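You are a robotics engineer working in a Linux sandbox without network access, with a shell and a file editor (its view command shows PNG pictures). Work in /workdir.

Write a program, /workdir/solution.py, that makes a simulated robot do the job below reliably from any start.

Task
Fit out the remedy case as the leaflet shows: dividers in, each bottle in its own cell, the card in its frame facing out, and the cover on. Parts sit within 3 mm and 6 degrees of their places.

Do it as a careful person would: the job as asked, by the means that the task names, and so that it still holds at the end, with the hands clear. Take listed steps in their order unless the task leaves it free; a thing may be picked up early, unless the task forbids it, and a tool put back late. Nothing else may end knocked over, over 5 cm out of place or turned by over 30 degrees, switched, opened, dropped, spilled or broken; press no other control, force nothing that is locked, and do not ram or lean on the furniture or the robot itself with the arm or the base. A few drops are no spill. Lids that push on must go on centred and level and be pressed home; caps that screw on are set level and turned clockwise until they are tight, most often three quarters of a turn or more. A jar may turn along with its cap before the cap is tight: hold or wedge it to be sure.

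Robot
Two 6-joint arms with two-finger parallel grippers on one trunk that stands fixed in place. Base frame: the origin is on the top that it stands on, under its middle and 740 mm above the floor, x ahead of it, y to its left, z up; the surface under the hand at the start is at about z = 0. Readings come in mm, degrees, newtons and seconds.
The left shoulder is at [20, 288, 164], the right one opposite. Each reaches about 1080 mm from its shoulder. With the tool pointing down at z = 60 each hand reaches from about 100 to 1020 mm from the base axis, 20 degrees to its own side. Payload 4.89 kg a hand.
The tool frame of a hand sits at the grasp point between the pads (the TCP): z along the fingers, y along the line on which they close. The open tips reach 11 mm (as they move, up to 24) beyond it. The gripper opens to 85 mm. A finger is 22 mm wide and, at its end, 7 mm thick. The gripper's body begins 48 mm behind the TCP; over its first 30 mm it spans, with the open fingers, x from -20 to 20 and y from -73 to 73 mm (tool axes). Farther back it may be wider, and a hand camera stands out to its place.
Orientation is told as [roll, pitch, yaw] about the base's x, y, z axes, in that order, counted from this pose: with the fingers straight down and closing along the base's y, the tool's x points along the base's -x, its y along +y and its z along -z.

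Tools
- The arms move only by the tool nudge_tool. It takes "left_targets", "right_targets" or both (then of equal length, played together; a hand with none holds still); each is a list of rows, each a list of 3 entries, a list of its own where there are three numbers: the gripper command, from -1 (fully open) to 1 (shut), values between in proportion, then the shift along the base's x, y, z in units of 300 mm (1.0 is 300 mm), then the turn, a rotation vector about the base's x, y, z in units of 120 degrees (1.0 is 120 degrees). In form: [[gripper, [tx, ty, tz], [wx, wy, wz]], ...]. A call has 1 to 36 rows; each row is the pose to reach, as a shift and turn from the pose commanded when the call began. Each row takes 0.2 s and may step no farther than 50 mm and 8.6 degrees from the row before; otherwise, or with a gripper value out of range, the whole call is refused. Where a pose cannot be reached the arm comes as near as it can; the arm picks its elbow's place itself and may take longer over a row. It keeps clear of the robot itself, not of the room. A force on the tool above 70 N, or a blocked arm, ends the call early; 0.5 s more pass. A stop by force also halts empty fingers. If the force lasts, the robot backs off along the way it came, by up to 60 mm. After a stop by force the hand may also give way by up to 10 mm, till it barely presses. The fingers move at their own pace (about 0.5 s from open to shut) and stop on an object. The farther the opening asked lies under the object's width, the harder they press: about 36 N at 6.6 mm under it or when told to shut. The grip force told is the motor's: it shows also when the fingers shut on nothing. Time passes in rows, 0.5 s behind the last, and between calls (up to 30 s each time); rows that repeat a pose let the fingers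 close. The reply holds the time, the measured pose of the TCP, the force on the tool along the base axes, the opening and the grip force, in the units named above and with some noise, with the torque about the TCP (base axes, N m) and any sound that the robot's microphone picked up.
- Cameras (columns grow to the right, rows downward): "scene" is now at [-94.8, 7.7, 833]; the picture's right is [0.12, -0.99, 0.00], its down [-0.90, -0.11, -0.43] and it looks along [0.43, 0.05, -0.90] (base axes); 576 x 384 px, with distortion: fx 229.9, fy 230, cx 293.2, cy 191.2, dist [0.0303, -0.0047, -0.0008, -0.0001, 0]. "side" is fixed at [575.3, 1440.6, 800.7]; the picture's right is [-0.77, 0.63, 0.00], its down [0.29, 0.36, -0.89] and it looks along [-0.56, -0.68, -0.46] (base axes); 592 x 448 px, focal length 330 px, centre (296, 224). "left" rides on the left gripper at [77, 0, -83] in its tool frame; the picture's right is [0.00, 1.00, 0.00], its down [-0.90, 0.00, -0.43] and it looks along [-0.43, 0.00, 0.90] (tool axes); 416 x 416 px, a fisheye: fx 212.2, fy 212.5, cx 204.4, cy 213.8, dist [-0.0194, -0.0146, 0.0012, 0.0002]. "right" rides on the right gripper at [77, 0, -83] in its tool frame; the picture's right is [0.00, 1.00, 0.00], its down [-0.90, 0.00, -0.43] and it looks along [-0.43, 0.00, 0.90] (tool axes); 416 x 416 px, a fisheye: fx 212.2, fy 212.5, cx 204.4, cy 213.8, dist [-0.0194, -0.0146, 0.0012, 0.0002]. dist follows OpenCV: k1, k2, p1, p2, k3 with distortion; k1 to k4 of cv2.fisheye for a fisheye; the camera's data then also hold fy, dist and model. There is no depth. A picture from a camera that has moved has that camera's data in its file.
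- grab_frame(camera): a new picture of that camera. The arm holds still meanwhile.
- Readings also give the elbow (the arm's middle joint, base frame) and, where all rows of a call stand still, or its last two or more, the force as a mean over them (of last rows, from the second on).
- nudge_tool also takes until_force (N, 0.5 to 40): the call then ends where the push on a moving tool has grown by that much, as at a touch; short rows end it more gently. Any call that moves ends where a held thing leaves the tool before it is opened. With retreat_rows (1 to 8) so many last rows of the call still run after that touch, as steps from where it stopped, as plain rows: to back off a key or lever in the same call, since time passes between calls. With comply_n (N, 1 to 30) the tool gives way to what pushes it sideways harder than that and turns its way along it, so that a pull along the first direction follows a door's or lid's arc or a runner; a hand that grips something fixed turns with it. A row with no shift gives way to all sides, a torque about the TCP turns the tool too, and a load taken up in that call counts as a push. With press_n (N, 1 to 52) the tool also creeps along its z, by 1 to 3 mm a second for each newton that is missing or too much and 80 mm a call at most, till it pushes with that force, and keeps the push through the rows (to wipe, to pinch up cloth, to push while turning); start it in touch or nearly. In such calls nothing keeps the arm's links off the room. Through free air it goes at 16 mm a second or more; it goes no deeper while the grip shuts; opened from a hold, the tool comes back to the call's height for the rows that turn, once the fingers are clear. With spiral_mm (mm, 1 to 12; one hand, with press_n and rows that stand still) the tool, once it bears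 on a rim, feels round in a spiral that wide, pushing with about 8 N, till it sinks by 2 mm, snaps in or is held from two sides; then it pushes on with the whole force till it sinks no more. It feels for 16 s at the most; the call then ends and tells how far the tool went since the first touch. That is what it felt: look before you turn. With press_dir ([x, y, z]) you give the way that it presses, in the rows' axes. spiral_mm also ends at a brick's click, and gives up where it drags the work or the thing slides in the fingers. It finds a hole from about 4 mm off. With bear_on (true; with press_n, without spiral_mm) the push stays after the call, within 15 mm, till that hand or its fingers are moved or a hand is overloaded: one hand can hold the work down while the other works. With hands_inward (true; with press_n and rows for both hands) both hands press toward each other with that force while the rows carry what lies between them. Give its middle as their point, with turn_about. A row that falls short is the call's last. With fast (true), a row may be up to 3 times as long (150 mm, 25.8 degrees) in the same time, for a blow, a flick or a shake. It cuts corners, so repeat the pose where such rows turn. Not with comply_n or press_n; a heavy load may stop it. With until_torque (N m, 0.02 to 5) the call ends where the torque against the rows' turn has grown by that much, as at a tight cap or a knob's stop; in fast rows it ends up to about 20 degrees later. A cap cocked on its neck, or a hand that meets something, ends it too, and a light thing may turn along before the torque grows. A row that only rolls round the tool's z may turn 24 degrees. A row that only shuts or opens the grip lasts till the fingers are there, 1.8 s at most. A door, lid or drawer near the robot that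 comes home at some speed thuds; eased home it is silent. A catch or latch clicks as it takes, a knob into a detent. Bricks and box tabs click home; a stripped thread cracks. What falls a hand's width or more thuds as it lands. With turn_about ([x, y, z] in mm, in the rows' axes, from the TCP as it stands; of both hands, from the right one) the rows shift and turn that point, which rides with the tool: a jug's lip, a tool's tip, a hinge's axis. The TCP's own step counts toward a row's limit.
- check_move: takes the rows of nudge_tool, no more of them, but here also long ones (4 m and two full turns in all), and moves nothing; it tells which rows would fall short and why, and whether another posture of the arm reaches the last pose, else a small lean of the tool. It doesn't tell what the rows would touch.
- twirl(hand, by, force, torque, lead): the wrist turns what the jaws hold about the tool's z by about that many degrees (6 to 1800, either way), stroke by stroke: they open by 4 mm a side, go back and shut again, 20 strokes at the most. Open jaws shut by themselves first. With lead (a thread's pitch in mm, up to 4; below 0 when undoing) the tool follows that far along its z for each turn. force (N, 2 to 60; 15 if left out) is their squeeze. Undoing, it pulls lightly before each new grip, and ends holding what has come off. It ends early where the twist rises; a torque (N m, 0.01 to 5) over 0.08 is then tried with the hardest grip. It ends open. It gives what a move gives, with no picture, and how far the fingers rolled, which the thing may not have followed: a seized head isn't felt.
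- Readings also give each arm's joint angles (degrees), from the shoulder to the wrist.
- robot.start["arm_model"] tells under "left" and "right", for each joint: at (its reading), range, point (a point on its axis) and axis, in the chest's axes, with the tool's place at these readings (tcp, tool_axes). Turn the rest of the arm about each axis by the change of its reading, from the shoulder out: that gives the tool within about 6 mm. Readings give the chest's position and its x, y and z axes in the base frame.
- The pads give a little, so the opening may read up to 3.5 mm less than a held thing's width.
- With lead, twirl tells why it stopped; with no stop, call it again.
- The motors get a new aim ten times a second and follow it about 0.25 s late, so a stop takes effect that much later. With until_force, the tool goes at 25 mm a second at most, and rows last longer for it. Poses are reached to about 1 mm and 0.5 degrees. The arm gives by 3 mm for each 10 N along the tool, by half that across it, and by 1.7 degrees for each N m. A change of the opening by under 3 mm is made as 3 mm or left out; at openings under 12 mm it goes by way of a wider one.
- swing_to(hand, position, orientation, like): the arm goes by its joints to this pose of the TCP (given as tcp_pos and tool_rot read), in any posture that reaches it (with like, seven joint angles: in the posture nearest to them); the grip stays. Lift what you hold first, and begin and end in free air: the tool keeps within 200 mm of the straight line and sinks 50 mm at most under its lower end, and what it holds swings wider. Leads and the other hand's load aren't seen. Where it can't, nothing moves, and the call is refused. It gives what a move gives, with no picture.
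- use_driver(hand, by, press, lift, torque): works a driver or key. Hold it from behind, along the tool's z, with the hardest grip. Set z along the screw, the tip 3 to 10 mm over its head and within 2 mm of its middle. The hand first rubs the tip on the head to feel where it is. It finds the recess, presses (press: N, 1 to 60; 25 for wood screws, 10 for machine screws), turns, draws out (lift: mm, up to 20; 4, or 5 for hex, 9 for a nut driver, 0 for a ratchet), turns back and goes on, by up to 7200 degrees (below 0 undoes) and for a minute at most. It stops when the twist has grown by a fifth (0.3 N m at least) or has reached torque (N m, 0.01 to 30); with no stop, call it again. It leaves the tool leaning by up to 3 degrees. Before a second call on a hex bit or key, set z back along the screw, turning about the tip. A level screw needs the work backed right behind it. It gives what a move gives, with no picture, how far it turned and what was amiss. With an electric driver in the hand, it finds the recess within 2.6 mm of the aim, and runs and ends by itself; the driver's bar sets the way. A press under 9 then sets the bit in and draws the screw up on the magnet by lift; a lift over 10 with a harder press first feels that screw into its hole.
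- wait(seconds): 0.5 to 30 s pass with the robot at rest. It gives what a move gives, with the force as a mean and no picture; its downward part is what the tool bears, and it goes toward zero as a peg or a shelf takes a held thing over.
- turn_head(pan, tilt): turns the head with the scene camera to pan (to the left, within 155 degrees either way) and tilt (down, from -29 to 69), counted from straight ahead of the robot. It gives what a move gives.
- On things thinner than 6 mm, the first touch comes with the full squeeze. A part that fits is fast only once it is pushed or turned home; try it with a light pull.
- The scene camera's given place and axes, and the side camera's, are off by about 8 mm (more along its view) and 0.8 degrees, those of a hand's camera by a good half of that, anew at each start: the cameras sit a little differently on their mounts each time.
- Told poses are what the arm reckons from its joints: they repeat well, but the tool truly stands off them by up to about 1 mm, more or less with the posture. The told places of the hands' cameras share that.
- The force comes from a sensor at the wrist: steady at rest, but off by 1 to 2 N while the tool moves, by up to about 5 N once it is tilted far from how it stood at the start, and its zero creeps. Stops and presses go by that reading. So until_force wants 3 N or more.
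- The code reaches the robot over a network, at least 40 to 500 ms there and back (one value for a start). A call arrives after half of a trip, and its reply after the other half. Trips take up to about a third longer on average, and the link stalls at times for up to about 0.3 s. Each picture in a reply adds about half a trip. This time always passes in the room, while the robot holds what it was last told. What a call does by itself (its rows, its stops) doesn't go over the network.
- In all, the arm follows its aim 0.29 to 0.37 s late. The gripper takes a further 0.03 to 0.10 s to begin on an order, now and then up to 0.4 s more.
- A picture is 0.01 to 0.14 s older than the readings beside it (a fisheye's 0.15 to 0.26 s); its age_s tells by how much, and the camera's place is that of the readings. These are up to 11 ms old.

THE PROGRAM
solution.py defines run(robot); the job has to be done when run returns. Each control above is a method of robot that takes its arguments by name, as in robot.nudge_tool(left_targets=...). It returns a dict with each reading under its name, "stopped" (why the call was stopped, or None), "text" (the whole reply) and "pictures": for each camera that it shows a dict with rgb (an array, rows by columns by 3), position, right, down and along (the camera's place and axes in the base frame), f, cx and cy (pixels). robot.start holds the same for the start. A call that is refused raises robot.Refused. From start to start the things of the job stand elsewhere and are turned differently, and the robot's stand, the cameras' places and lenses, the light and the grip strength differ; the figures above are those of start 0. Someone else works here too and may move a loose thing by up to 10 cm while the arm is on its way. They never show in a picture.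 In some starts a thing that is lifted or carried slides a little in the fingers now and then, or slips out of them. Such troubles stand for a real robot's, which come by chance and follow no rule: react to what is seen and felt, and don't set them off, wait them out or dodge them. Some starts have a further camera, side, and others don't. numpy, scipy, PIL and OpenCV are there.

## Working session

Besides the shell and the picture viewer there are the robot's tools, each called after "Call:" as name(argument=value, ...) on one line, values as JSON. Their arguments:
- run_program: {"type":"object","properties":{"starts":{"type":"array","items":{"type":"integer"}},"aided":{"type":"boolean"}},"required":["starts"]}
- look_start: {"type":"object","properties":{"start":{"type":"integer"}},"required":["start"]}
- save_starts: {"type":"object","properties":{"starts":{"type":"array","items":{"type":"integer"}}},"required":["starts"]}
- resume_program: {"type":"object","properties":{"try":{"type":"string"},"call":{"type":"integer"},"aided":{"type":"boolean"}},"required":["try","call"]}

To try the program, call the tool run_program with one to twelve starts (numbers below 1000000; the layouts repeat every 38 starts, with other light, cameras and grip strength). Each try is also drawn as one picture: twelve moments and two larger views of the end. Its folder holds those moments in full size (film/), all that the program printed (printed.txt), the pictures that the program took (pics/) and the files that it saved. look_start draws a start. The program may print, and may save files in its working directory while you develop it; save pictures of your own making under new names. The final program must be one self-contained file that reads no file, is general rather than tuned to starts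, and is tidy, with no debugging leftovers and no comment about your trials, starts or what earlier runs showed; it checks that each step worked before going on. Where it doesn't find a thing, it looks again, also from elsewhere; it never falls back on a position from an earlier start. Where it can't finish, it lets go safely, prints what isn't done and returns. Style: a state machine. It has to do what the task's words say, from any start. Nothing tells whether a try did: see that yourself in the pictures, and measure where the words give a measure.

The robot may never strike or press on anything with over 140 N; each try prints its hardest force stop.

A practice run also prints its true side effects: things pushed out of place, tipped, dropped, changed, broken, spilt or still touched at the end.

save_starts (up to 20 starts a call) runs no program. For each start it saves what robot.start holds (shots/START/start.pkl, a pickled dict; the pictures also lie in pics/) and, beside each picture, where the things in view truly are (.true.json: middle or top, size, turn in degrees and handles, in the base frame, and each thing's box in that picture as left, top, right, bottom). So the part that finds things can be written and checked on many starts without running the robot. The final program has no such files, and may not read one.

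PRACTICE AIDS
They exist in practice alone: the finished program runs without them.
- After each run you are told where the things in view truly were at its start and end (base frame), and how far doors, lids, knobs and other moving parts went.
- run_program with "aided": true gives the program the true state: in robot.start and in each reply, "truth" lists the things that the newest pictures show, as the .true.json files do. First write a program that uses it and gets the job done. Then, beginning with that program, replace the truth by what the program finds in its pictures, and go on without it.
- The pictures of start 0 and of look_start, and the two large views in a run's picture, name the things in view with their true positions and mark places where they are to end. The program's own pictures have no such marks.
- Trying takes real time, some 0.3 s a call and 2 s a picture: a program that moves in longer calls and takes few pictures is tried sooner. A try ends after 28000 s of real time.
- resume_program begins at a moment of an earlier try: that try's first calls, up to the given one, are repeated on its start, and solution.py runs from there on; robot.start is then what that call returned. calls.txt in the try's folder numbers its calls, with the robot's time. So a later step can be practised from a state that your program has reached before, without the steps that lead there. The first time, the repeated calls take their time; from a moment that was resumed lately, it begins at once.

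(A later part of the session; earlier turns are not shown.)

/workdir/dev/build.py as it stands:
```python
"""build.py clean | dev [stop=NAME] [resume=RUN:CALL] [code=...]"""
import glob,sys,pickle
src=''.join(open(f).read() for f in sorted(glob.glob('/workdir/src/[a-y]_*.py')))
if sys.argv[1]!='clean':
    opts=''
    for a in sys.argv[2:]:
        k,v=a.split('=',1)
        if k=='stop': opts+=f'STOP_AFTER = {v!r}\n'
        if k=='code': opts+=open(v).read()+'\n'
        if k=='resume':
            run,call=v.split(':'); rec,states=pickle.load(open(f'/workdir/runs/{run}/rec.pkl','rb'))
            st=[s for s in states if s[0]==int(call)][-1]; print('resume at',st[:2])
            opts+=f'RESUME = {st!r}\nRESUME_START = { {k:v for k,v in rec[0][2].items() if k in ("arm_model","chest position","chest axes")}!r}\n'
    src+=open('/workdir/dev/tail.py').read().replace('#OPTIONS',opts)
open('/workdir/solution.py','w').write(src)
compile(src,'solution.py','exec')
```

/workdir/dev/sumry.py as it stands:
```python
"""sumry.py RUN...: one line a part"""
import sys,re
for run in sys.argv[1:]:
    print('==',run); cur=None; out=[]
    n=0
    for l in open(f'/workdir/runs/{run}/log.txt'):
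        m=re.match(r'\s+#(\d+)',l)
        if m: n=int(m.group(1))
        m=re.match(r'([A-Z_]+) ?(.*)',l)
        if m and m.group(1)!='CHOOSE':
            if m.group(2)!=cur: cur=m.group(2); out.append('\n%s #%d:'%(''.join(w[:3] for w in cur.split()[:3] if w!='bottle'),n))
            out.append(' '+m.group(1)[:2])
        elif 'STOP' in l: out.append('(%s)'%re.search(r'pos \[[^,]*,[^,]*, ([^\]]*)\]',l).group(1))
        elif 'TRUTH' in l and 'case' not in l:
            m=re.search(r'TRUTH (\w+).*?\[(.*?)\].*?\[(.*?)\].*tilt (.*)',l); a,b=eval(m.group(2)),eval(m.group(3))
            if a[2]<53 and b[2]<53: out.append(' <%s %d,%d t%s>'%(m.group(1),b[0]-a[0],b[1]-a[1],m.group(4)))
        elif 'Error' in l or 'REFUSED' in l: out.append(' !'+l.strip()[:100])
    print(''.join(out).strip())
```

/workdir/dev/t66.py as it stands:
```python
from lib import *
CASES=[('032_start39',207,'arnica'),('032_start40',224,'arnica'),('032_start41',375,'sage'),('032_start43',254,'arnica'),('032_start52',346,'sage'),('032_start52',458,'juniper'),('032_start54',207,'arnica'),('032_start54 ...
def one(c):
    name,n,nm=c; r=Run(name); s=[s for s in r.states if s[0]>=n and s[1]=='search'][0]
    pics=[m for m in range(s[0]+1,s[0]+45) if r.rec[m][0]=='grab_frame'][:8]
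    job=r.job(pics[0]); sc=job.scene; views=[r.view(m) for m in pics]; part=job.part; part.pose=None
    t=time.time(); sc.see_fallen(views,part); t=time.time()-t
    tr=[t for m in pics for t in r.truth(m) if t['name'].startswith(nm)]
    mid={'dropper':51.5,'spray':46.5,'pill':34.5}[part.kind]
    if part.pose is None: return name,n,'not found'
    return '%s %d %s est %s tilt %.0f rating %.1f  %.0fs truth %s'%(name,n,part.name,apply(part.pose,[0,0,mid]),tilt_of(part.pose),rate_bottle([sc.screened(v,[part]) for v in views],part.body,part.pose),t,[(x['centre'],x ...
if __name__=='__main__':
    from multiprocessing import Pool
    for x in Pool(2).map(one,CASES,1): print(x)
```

```bash
cd /workdir; sed -i 's/range(s\[0\]+1,s\[0\]+45)/range(s[0]+1,min(s[0]+45,len(r.rec)))/' dev/t66.py; python3 dev/build.py dev; cat dev/tail.py; cat dev/drop6.py; cd dev; timeout 550 python3 t66.py
```

```text
# ======================================================== development only
import pickle, sys, time, traceback, warnings
warnings.filterwarnings("ignore", "Gimbal")
_LOG = open("log.txt", "w")
_REC = []
def _log(*a):
    _LOG.write(" ".join(str(x) for x in a) + "\n"); _LOG.flush()
def _six(T):
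    if T is None: return None
    return np.round(np.r_[T[:3, 3], Rotation.from_matrix(T[:3, :3]).as_euler("xyz", degrees=True)], 1).tolist()
class _Spy:
    def __init__(s, robot):
        s.r, s.start, s.Refused, s.n, s.job, s.truth = robot, robot.start, robot.Refused, 0, None, {}
        _REC.append(("start", {}, {k: v for k, v in robot.start.items() if k != "pictures"}))
    def __getattr__(s, name):
        def call(**kw):
            s.n += 1
            try:
                reply = getattr(s.r, name)(**kw)
            except s.r.Refused as e:
                _log("  #%d %s REFUSED %s" % (s.n, name, e)); _REC.append((name, kw, None)); raise
            lean = {k: v for k, v in reply.items() if k != "pictures"}
            if reply.get("pictures"):
                lean["pictures"] = {c: {k: v for k, v in p.items() if k != "rgb"} for c, p in reply["pictures"].items()}
                for c, p in reply["pictures"].items():
                    cv2.imwrite("p%04d.png" % s.n, np.ascontiguousarray(p["rgb"][..., ::-1]))
            _REC.append((name, kw, lean))
            h = "left" if "left_targets" in kw else "right"
            if name == "nudge_tool":
                extra = {k: v for k, v in kw.items() if "targets" not in k}
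                _log("  #%d %.0fs %s rows %d %s pos %s rot %s F %s T %s w %s %s" % (s.n, reply["time_s"], h[0], len(kw[h + "_targets"]), extra or "", reply[h + "_tcp_pos"], reply[h + "_tool_rot"],
                     reply[h + "_contact_force"], reply[h + "_wrist_torque"], reply[h + "_grip_width"], ("STOP " + reply["stopped"]) if reply["stopped"] else ""),
                     *["%s=%s" % (k, v) for k, v in reply.items() if "sound" in k or "heard" in k or "micro" in k])
            elif name == "check_move":
                if any("short" in k for k in reply): _log("  #%d check fails: %s" % (s.n, reply["text"][:300].replace("\n", " ")))
            else:
                _log("  #%d %s" % (s.n, name))
            if name == "grab_frame" and "truth" in reply and s.job and s.job.holding:
                a = s.job.arm; near = min(reply["truth"], key=lambda t: norm(apply(a.pose, [0, 0, -30]) - t["centre"]))
                if norm(apply(inv(a.pose), near["centre"])[:2]) < 25: _log("     held", near["name"][:14], np.round(apply(inv(a.pose), near["centre"]), 1).tolist(), "tilt", near["tilt"])
            if "truth" in reply:
                for i, t in enumerate(reply["truth"]):
                    if "divider" in t["name"]: continue
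                    old = s.truth.get(t["name"])
                    own = s.job and s.job.holding and norm(s.job.arm.pose[:2, 3] - t["centre"][:2]) < 40 and t["centre"][2] > 30 and "case" not in t["name"]
                    if old and not own and norm(np.subtract(old["centre"], t["centre"])) > 1.8:
                        _log("     TRUTH %s %s yaw %s -> %s yaw %s tilt %s" % (t["name"], old["centre"], old["yaw"], t["centre"], t["yaw"], t["tilt"]))
                    s.truth[t["name"]] = t
            return reply
        return call
_fit_model = fit_model
def fit_model(views, models, pose, *a, **k):
    fit = _fit_model(views, models, pose, *a, **k)
    f = sys._getframe(1)
    while f.f_code.co_name in ("<listcomp>", "best_fit", "fit_case", "<genexpr>"): f = f.f_back
    _log("     fit %s q %.2f n %d at %s moved %s" % (f.f_code.co_name, fit.quality, fit.count, _six(fit.pose), _six(inv(pose) @ fit.pose)))
    return fit
def _trace(name):
    inner = getattr(Job, name)
    def outer(self):
        t = time.process_time()
        _log("%s %s" % (name.upper(), self.part.name if self.part and name != "choose" else ""))
        _STATES.append((self.arm.robot.n, name, pickle.dumps(_state(self))))
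        step = inner(self)
        if time.process_time() - t > 6: _log("     cpu %.1f" % (time.process_time() - t))
        if name == "check" and STOP_AFTER and self.part.name == STOP_AFTER: return Step.DONE
        return step
    setattr(Job, name, outer)
_STATES = []
def _state(job):
    sc = job.scene
    return dict(parts=[{k: v for k, v in vars(p).items() if k not in ("looks", "body", "boxes")} for p in sc.parts],
                scene={k: v for k, v in vars(sc).items() if k not in ("parts", "card", "cover", "bottles")},
                arms=[{k: v for k, v in vars(a).items() if k != "robot"} for a in job.arms], arm=job.arms.index(job.arm),
                part=sc.parts.index(job.part) if job.part else None,
                job={k: v for k, v in vars(job).items() if k not in ("arms", "arm", "scene", "part")})
def _restore(job, st):
    for p, d in zip(job.scene.parts, st["parts"]): vars(p).update({k: v for k, v in d.items() if k in ("pose", "fitted", "tries", "in_rack", "origin") or k not in vars(p)})
    vars(job.scene).update(st["scene"])
    for a, d in zip(job.arms, st["arms"]): vars(a).update(d)
    job.arm = job.arms[st["arm"]]; job.part = job.scene.parts[st["part"]] if st["part"] is not None else None
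    vars(job).update(st["job"])
for _s in Step:
    if _s is not Step.DONE: _trace(_s.name.lower())
STOP_AFTER = None
RESUME = None
#OPTIONS
def run(robot):
    t0 = time.time(); job = None
    if RESUME:
        n, name, blob = RESUME
        robot.start.update({k: v for k, v in RESUME_START.items() if k not in robot.start})
    spy = _Spy(robot)
    try:
        job = spy.job = Job(spy)
        if RESUME:
            spy.n = n; _restore(job, pickle.loads(blob)); step = Step[name.upper()]
            while step is not Step.DONE: step = getattr(job, step.name.lower())()
        else:
            job.run()
    except Exception:
        _log(traceback.format_exc()); print(traceback.format_exc()[-600:])
    pickle.dump((_REC, _STATES), open("rec.pkl", "wb"))
    print("calls", spy.n, "real %.0f cpu %.0f" % (time.time() - t0, time.process_time()), "tries", "".join(str(min(p.tries, 9)) for p in job.scene.parts))
# test hook: lets some bottles fall over the case, to practise the recovery
_DROP = {"yellow dropper bottle", "green spray bottle", "blue spray bottle", "green pill bottle"}
_hover = Job.hover
def _dropping_hover(self):
    ok = _hover(self)
    if not ok or self.part.name not in _DROP: return ok
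    _DROP.discard(self.part.name); arm = self.arm
    rng = np.random.default_rng(int(abs(self.scene.case[0, 3]) * 10) + len(_DROP))
    for _ in range(10):
        pose = shifted(arm.aim, [*rng.uniform(-35, 35, 2), 0])
        if self.is_passable(arm, pose, self.hold) and arm.can_follow([pose]): arm.follow([pose]); break
    arm.set_opening(self.part.width + 16); arm.follow([raised(arm.aim, 30)]); arm.set_opening(0)
    _log("     DROPPED", self.part.name, [(t["name"][:6], np.round(apply(inv(self.scene.case), t["centre"])).tolist(), t["tilt"]) for t in arm.robot.grab_frame(camera=arm.name)["truth"] if t["tilt"] > 2])
    return False
Job.hover = _dropping_hover
032_start39 207 yellow dropper bottle est [311.39 227.66  62.7 ] tilt 90 rating 30.8  13s truth [([261.0, 224.0, 52.0], 105)]
032_start40 224 yellow dropper bottle est [324.91 157.06  94.5 ] tilt 0 rating 36.0  15s truth [([326.0, 157.0, 92.0], 0)]
032_start41 375 green spray bottle est [235.16 221.71  86.5 ] tilt 0 rating 37.3  12s truth [([236.0, 221.0, 87.0], 0)]
032_start43 254 yellow dropper bottle est [190.03  84.06  88.5 ] tilt 0 rating 34.8  11s truth [([191.0, 84.0, 91.0], 0)]
032_start52 346 green spray bottle est [140.03 188.68  43.09] tilt 129 rating 11.0  11s truth [([147.0, 171.0, 51.0], 147)]
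032_start52 458 blue spray bottle est [269.77 152.98  57.5 ] tilt 96 rating 40.0  13s truth [([273.0, 153.0, 56.0], 90)]
032_start54 207 yellow dropper bottle est [204.11  24.2   91.5 ] tilt 0 rating 23.5  10s truth [([202.0, 25.0, 91.0], 0)]
032_start54 599 blue spray bottle est [123.09 147.2   66.96] tilt 78 rating 24.5  8s truth [([125.0, 150.0, 64.0], 65)]
032_start54 835 yellow dropper bottle est [162.09  -0.52  71.96] tilt 69 rating 43.0  35s truth [([161.0, 2.0, 68.0], 63)]
026_start2 653 yellow pill bottle est [267.11 121.61  63.77] tilt 63 rating 36.5  36s truth []
```

```bash
cd /workdir; sed 's/_DROP = .*/_DROP = {"yellow dropper bottle", "green spray bottle"}/' dev/drop6.py > dev/drop7.py; python3 dev/build.py dev code=dev/drop7.py "stop=yellow spray bottle"
```

```text
(no output)
```

Call:
run_program(starts=[39,40,41,43,52,54], aided=true)

```text
start 39: the program ran to its end; ended at 1452 s after 725 calls; force stops 0; side effects: none; picture: runs/033_start39/film.png
truly, at the start (base frame, mm): walnut remedy case middle [262.0, 201.0, 24.0], turned -90.0 degrees; long divider middle [375.0, 415.0, 22.0], turned -104.0 degrees; long divider middle [410.0, 406.0, 22.0], turned -104.0 degrees; short divider middle [270.0, 441.0, 22.0], turned -104.0 degrees; short divider middle [305.0, 432.0, 22.0], turned -104.0 degrees; short divider middle [340.0, 424.0, 22.0], turned -104.0 degrees; yarrow dropper bottle middle [241.0, 51.0, 52.0], turned 78.0 degrees; arnica dropper bottle middle [80.0, 145.0, 52.0], turned 28.0 degrees; valerian dropper bottle middle [368.0, -35.0, 52.0], turned -110.0 degrees; nettle dropper bottle middle [303.0, -154.0, 52.0], turned 2.0 degrees; sage spray bottle middle [128.0, 23.0, 47.0], turned -147.0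 degrees; chamomile spray bottle middle [86.0, -119.0, 47.0], turned -13.0 degrees; hawthorn spray bottle middle [96.0, -40.0, 47.0], turned 51.0 degrees; juniper spray bottle middle [247.0, -45.0, 47.0], turned 115.0 degrees; skullcap pill bottle middle [140.0, 263.0, 35.0], turned -158.0 degrees; fennel pill bottle middle [24.0, 227.0, 35.0], turned 62.0 degrees
truly, at the end (base frame, mm): walnut remedy case middle [257.0, 203.0, 24.0], turned -90.0 degrees; long divider middle [239.0, 203.0, 24.0], turned 90.0 degrees; long divider middle [283.0, 203.0, 24.0], turned -90.0 degrees; short divider middle [261.0, 247.0, 24.0], turned 180.0 degrees; short divider middle [261.0, 158.0, 24.0], turned 180.0 degrees; short divider middle [261.0, 202.0, 24.0], turned 180.0 degrees; yarrow dropper bottle middle [304.0, 268.0, 60.0], turned 78.0 degrees; arnica dropper bottle middle [247.0, 225.0, 53.0], turned 102.0 degrees; valerian dropper bottle middle [305.0, 180.0, 60.0], turned -80.0 degrees; nettle dropper bottle middle [305.0, 135.0, 60.0], turned 32.0 degrees; sage spray bottle middle [262.0, 268.0, 55.0], turned -164.0 degrees; chamomile spray bottle middle [86.0, -121.0, 47.0], turned -13.0 degrees; hawthorn spray bottle middle [96.0, -40.0, 47.0], turned 51.0 degrees; juniper spray bottle middle [247.0, -45.0, 47.0], turned 115.0 degrees; skullcap pill bottle middle [140.0, 263.0, 35.0], turned -158.0 degrees; fennel pill bottle middle [24.0, 227.0, 35.0], turned 62.0 degrees
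Not done: yellow dropper bottle, yellow spray bottle, red spray bottle, blue spray bottle, blue pill bottle, green pill bottle, yellow pill bottle, red pill bottle, card, cover
calls 725 real 1825 cpu 160 tries 1111113115900000000

start 40: the program ran to its end; ended at 1096 s after 583 calls; force stops 0; side effects: none; picture: runs/033_start40/film.png
truly, at the start (base frame, mm): walnut remedy case middle [310.0, 159.0, 24.0], turned -87.0 degrees; long divider middle [317.0, 377.0, 22.0], turned -75.0 degrees; long divider middle [352.0, 386.0, 22.0], turned -75.0 degrees; short divider middle [213.0, 349.0, 22.0], turned -75.0 degrees; short divider middle [248.0, 359.0, 22.0], turned -75.0 degrees; short divider middle [282.0, 368.0, 22.0], turned -75.0 degrees; yarrow dropper bottle middle [121.0, -242.0, 52.0], turned -17.0 degrees; arnica dropper bottle middle [332.0, 4.0, 52.0], turned -177.0 degrees; valerian dropper bottle middle [407.0, -227.0, 52.0], turned -176.0 degrees; nettle dropper bottle middle [477.0, -197.0, 52.0], turned -34.0 degrees; sage spray bottle middle [366.0, -67.0, 47.0], turned -168.0 degrees; chamomile spray bottle middle [295.0, -123.0, 47.0], turned 154.0 degrees; hawthorn spray bottle middle [226.0, -22.0, 47.0], turned -7.0 degrees; juniper spray bottle middle [223.0, -133.0, 47.0], turned 120.0 degrees; skullcap pill bottle middle [139.0, -137.0, 35.0], turned -17.0 degrees; fennel pill bottle middle [165.0, 203.0, 35.0], turned -173.0 degrees
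truly, at the end (base frame, mm): walnut remedy case middle [304.0, 159.0, 24.0], turned -87.0 degrees; long divider middle [285.0, 158.0, 24.0], turned -87.0 degrees; long divider middle [329.0, 160.0, 24.0], turned 93.0 degrees; short divider middle [305.0, 203.0, 24.0], turned -177.0 degrees; short divider middle [310.0, 116.0, 24.0], turned 3.0 degrees; short divider middle [308.0, 159.0, 24.0], turned -177.0 degrees; yarrow dropper bottle middle [348.0, 226.0, 60.0], turned -9.0 degrees; arnica dropper bottle middle [349.0, 184.0, 60.0], turned 130.0 degrees; valerian dropper bottle middle [352.0, 140.0, 60.0], turned -128.0 degrees; nettle dropper bottle middle [355.0, 96.0, 60.0], turned 14.0 degrees; sage spray bottle middle [304.0, 225.0, 55.0], turned 157.0 degrees; chamomile spray bottle middle [305.0, 182.0, 55.0], turned 173.0 degrees; hawthorn spray bottle middle [226.0, -22.0, 47.0], turned -7.0 degrees; juniper spray bottle middle [223.0, -133.0, 47.0], turned 120.0 degrees; skullcap pill bottle middle [139.0, -137.0, 35.0], turned -17.0 degrees; fennel pill bottle middle [165.0, 203.0, 35.0], turned -173.0 degrees
calls 583 real 1506 cpu 194 tries 1131147112100000000

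start 41: the program ran to its end; ended at 960 s after 429 calls; force stops 0; side effects: none; picture: runs/033_start41/film.png
truly, at the start (base frame, mm): walnut remedy case middle [191.0, 196.0, 24.0], turned -179.0 degrees; long divider middle [356.0, 410.0, 22.0], turned -93.0 degrees; long divider middle [392.0, 408.0, 22.0], turned -93.0 degrees; short divider middle [248.0, 416.0, 22.0], turned -93.0 degrees; short divider middle [284.0, 414.0, 22.0], turned -93.0 degrees; short divider middle [320.0, 412.0, 22.0], turned -93.0 degrees; yarrow dropper bottle middle [390.0, 43.0, 52.0], turned -15.0 degrees; arnica dropper bottle middle [322.0, -242.0, 52.0], turned -112.0 degrees; valerian dropper bottle middle [96.0, -134.0, 52.0], turned 21.0 degrees; nettle dropper bottle middle [462.0, -143.0, 52.0], turned 25.0 degrees; sage spray bottle middle [125.0, 44.0, 47.0], turned -117.0 degrees; chamomile spray bottle middle [314.0, 64.0, 47.0], turned 103.0 degrees; hawthorn spray bottle middle [328.0, -146.0, 47.0], turned -6.0 degrees; juniper spray bottle middle [477.0, 4.0, 47.0], turned -45.0 degrees; skullcap pill bottle middle [460.0, -76.0, 35.0], turned 125.0 degrees; fennel pill bottle middle [323.0, -40.0, 35.0], turned -127.0 degrees
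truly, at the end (base frame, mm): walnut remedy case middle [187.0, 197.0, 24.0], turned -178.0 degrees; long divider middle [186.0, 216.0, 24.0], turned -179.0 degrees; long divider middle [187.0, 172.0, 24.0], turned -178.0 degrees; short divider middle [231.0, 195.0, 24.0], turned -88.0 degrees; short divider middle [143.0, 193.0, 24.0], turned 92.0 degrees; short divider middle [187.0, 193.0, 24.0], turned 92.0 degrees; yarrow dropper bottle middle [254.0, 150.0, 60.0], turned 2.0 degrees; arnica dropper bottle middle [210.0, 149.0, 60.0], turned 35.0 degrees; valerian dropper bottle middle [165.0, 148.0, 60.0], turned -8.0 degrees; nettle dropper bottle middle [122.0, 148.0, 60.0], turned 42.0 degrees; sage spray bottle middle [336.0, 203.0, 48.0], turned -105.0 degrees; chamomile spray bottle middle [209.0, 194.0, 55.0], turned 149.0 degrees; hawthorn spray bottle middle [328.0, -146.0, 47.0], turned -6.0 degrees; juniper spray bottle middle [477.0, 4.0, 47.0], turned -45.0 degrees; skullcap pill bottle middle [460.0, -76.0, 35.0], turned 125.0 degrees; fennel pill bottle middle [323.0, -40.0, 35.0], turned -127.0 degrees
calls 429 real 1201 cpu 127 tries 1111115113100000000

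start 43: the program ran to its end; ended at 824 s after 387 calls; force stops 0; side effects: none; picture: runs/033_start43/film.png
truly, at the start (base frame, mm): walnut remedy case middle [230.0, 67.0, 24.0], turned 76.0 degrees; long divider middle [475.0, 261.0, 22.0], turned -110.0 degrees; long divider middle [509.0, 249.0, 22.0], turned -110.0 degrees; short divider middle [374.0, 298.0, 22.0], turned -110.0 degrees; short divider middle [408.0, 286.0, 22.0], turned -110.0 degrees; short divider middle [442.0, 273.0, 22.0], turned -110.0 degrees; yarrow dropper bottle middle [486.0, -151.0, 52.0], turned 78.0 degrees; arnica dropper bottle middle [119.0, -88.0, 52.0], turned -101.0 degrees; valerian dropper bottle middle [245.0, -221.0, 52.0], turned -56.0 degrees; nettle dropper bottle middle [239.0, -110.0, 52.0], turned 104.0 degrees; sage spray bottle middle [378.0, -276.0, 47.0], turned -10.0 degrees; chamomile spray bottle middle [429.0, -140.0, 47.0], turned -79.0 degrees; hawthorn spray bottle middle [279.0, -302.0, 47.0], turned -89.0 degrees; juniper spray bottle middle [315.0, -80.0, 47.0], turned -4.0 degrees; skullcap pill bottle middle [380.0, -39.0, 35.0], turned -12.0 degrees; fennel pill bottle middle [318.0, -194.0, 35.0], turned 145.0 degrees
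truly, at the end (base frame, mm): walnut remedy case middle [224.0, 66.0, 24.0], turned 75.0 degrees; long divider middle [241.0, 61.0, 24.0], turned -105.0 degrees; long divider middle [199.0, 72.0, 24.0], turned -105.0 degrees; short divider middle [209.0, 24.0, 24.0], turned 165.0 degrees; short divider middle [231.0, 109.0, 24.0], turned 165.0 degrees; short divider middle [220.0, 67.0, 24.0], turned 165.0 degrees; yarrow dropper bottle middle [161.0, 13.0, 60.0], turned 63.0 degrees; arnica dropper bottle middle [171.0, 56.0, 60.0], turned -97.0 degrees; valerian dropper bottle middle [183.0, 100.0, 60.0], turned -10.0 degrees; nettle dropper bottle middle [194.0, 143.0, 60.0], turned 120.0 degrees; sage spray bottle middle [204.0, 4.0, 55.0], turned -155.0 degrees; chamomile spray bottle middle [214.0, 46.0, 55.0], turned -63.0 degrees; hawthorn spray bottle middle [279.0, -302.0, 47.0], turned -89.0 degrees; juniper spray bottle middle [315.0, -80.0, 47.0], turned -4.0 degrees; skullcap pill bottle middle [380.0, -39.0, 35.0], turned -12.0 degrees; fennel pill bottle middle [318.0, -194.0, 35.0], turned 145.0 degrees
calls 387 real 1151 cpu 135 tries 1111113114100000000

start 52: the program ran to its end; ended at 1086 s after 573 calls; force stops 0; side effects: none; picture: runs/033_start52/film.png
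truly, at the start (base frame, mm): walnut remedy case middle [221.0, 179.0, 24.0], turned -16.0 degrees; long divider middle [325.0, 422.0, 22.0], turned -68.0 degrees; long divider middle [358.0, 436.0, 22.0], turned -68.0 degrees; short divider middle [225.0, 381.0, 22.0], turned -68.0 degrees; short divider middle [258.0, 395.0, 22.0], turned -68.0 degrees; short divider middle [291.0, 409.0, 22.0], turned -68.0 degrees; yarrow dropper bottle middle [408.0, -93.0, 52.0], turned -75.0 degrees; arnica dropper bottle middle [417.0, -2.0, 52.0], turned -108.0 degrees; valerian dropper bottle middle [253.0, -1.0, 52.0], turned 169.0 degrees; nettle dropper bottle middle [362.0, -155.0, 52.0], turned 101.0 degrees; sage spray bottle middle [593.0, -131.0, 47.0], turned 7.0 degrees; chamomile spray bottle middle [408.0, -232.0, 47.0], turned 21.0 degrees; hawthorn spray bottle middle [56.0, -120.0, 47.0], turned 79.0 degrees; juniper spray bottle middle [547.0, 1.0, 47.0], turned -2.0 degrees; skullcap pill bottle middle [463.0, -117.0, 35.0], turned -87.0 degrees; fennel pill bottle middle [527.0, -115.0, 35.0], turned 78.0 degrees
truly, at the end (base frame, mm): walnut remedy case middle [217.0, 182.0, 24.0], turned -16.0 degrees; long divider middle [211.0, 165.0, 24.0], turned 164.0 degrees; long divider middle [224.0, 207.0, 24.0], turned 164.0 degrees; short divider middle [175.0, 198.0, 24.0], turned -106.0 degrees; short divider middle [260.0, 174.0, 24.0], turned 74.0 degrees; short divider middle [217.0, 186.0, 24.0], turned 74.0 degrees; yarrow dropper bottle middle [167.0, 246.0, 60.0], turned -47.0 degrees; arnica dropper bottle middle [231.0, 226.0, 53.0], turned -79.0 degrees; valerian dropper bottle middle [256.0, 2.0, 52.0], turned 171.0 degrees; nettle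 dropper bottle middle [362.0, -155.0, 52.0], turned 101.0 degrees; sage spray bottle middle [593.0, -131.0, 47.0], turned 7.0 degrees; chamomile spray bottle middle [408.0, -232.0, 47.0], turned 21.0 degrees; hawthorn spray bottle middle [56.0, -120.0, 47.0], turned 79.0 degrees; juniper spray bottle middle [547.0, 1.0, 47.0], turned -2.0 degrees; skullcap pill bottle middle [463.0, -117.0, 35.0], turned -87.0 degrees; fennel pill bottle middle [527.0, -115.0, 35.0], turned 78.0 degrees
Not done: yellow dropper bottle, blue dropper bottle, green dropper bottle, green spray bottle, yellow spray bottle, red spray bottle, blue spray bottle, blue pill bottle, green pill bottle, yellow pill bottle, red pill bottle, card, cover
calls 573 real 1520 cpu 192 tries 1111113900000000000

start 54: the program ran to its end; ended at 768 s after 398 calls; force stops 0; side effects: none; picture: runs/033_start54/film.png
truly, at the start (base frame, mm): walnut remedy case middle [191.0, 73.0, 24.0], turned 160.0 degrees; long divider middle [445.0, 299.0, 22.0], turned -90.0 degrees; long divider middle [481.0, 299.0, 22.0], turned -90.0 degrees; short divider middle [337.0, 298.0, 22.0], turned -90.0 degrees; short divider middle [373.0, 299.0, 22.0], turned -90.0 degrees; short divider middle [409.0, 299.0, 22.0], turned -90.0 degrees; yarrow dropper bottle middle [351.0, -129.0, 52.0], turned 58.0 degrees; arnica dropper bottle middle [444.0, -117.0, 52.0], turned -56.0 degrees; valerian dropper bottle middle [80.0, -150.0, 52.0], turned -71.0 degrees; nettle dropper bottle middle [253.0, -120.0, 52.0], turned -174.0 degrees; sage spray bottle middle [325.0, -336.0, 47.0], turned 0.0 degrees; chamomile spray bottle middle [509.0, -130.0, 47.0], turned 12.0 degrees; hawthorn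 spray bottle middle [323.0, -241.0, 47.0], turned 38.0 degrees; juniper spray bottle middle [354.0, 23.0, 47.0], turned -6.0 degrees; skullcap pill bottle middle [480.0, -223.0, 35.0], turned 41.0 degrees; fennel pill bottle middle [379.0, -328.0, 35.0], turned -176.0 degrees
truly, at the end (base frame, mm): walnut remedy case middle [183.0, 68.0, 24.0], turned 160.0 degrees; long divider middle [189.0, 85.0, 24.0], turned 160.0 degrees; long divider middle [174.0, 43.0, 24.0], turned 160.0 degrees; short divider middle [223.0, 49.0, 24.0], turned -110.0 degrees; short divider middle [140.0, 79.0, 24.0], turned -110.0 degrees; short divider middle [182.0, 64.0, 24.0], turned -110.0 degrees; yarrow dropper bottle middle [229.0, -1.0, 60.0], turned 53.0 degrees; arnica dropper bottle middle [188.0, 15.0, 60.0], turned 125.0 degrees; valerian dropper bottle middle [143.0, 29.0, 60.0], turned -120.0 degrees; nettle dropper bottle middle [105.0, 45.0, 60.0], turned -14.0 degrees; sage spray bottle middle [154.0, 73.0, 53.0], turned 45.0 degrees; chamomile spray bottle middle [203.0, 57.0, 55.0], turned -22.0 degrees; hawthorn spray bottle middle [323.0, -241.0, 47.0], turned 38.0 degrees; juniper spray bottle middle [354.0, 23.0, 47.0], turned -6.0 degrees; skullcap pill bottle middle [480.0, -223.0, 35.0], turned 41.0 degrees; fennel pill bottle middle [379.0, -328.0, 35.0], turned -176.0 degrees
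calls 398 real 1045 cpu 123 tries 1111114113100000000
```

```bash
cd /workdir; python3 dev/sumry.py $(ls runs | grep ^033) | grep -Ev '^[a-z0-9]+ #[0-9]+: AP GR CA IN(\([0-9.]+\))+ RE CH$|#0: SU$'; grep -h DROPPED runs/033*/log.txt
```

```text
== 033_start39
yeldro #195: AP GR CA RE SE AP SE
grespr #305: AP GR CA RE SE AP GR SE(27.0) AP GR SE(89.2) AP GR CA IN(95.0) RE CH
yelspr #407: AP GR CA IN(159.8) SE(86.7) SE AP GR CA IN(159.7) SE(86.6) SE AP GR CA IN(159.6) SE(86.7) SE AP GR CA IN(160.0) SE(87.1) SE AP GR CA IN(160.0) SE(87.0) SE AP GR CA IN(159.9) SE(87.1) SE FI
== 033_start40
shodiv1 #103: AP GR CA(112.1) RE SE AP GR CA IN(83.1)(42.8) RE CH
reddro #225: AP GR CA SE(117.8) SE AP GR CA(158.0) RE SE AP GR CA IN(94.6) RE CH
yeldro #361: AP GR CA RE SE AP GR SE AP GR SE(45.2) <arnica -1,0 t81> <arnica -1,1 t90> AP GR SE(87.6) AP GR CA IN(93.0) RE CH
grespr #529: AP GR CA RE CH AP GR CA IN(95.2) RE CH
== 033_start41
yeldro #201: AP GR CA RE SE AP GR SE(47.3) <arnica 0,0 t81> <arnica 1,-2 t90> AP GR SE(86.4) AP GR CA IN(92.5) RE CH
grespr #335: AP GR CA RE SE AP SE
== 033_start43
yeldro #190: AP GR CA RE SE AP GR CA IN(92.8) RE CH
grespr #290: AP GR CA RE SE AP GR SE(83.4) AP GR CA IN(95.4) RE CH
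== 033_start52
yeldro #195: AP GR CA RE SE AP SE
bludro #271: AP GR CA IN(155.9) SE(87.4) SE AP GR CA IN(155.7) SE(87.5) SE AP GR CA IN(156.8) SE(87.6) SE AP GR CA IN(154.3) SE(87.4) SE AP GR CA IN(155.2) SE(87.5) SE AP GR CA IN(155.4) SE(87.0) SE FI
== 033_start54
yeldro #190: AP GR CA RE SE AP GR SE(88.2) AP GR CA IN(93.0) RE CH
grespr #306: AP GR CA RE SE AP SE
     DROPPED yellow dropper bottle [('arnica', [-28.0, -14.0, 53.0], 96)]
     DROPPED green spray bottle [('arnica', [-23.0, -14.0, 53.0], 97), ('sage s', [-75.0, -52.0, 59.0], 85)]
     DROPPED yellow dropper bottle [('arnica', [37.0, 35.0, 53.0], 97)]
     DROPPED green spray bottle []
     DROPPED yellow dropper bottle [('arnica', [-57.0, -53.0, 59.0], 88)]
     DROPPED green spray bottle [('sage s', [-149.0, -5.0, 48.0], 25)]
     DROPPED yellow dropper bottle []
     DROPPED green spray bottle [('sage s', [-86.0, -3.0, 65.0], 64)]
     DROPPED yellow dropper bottle [('arnica', [8.0, 47.0, 51.0], 144)]
     DROPPED yellow dropper bottle [('arnica', [-3.0, -28.0, 62.0], 64)]
     DROPPED green spray bottle [('sage s', [30.0, 5.0, 53.0], 96)]
```

```bash
cd /workdir; rm -rf /tmp/src_033; cp -r src /tmp/src_033; python3 dev/build.py dev; df -h /workdir | tail -1
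```

```text
/dev/vda        252G   11G   71G  13% /
```

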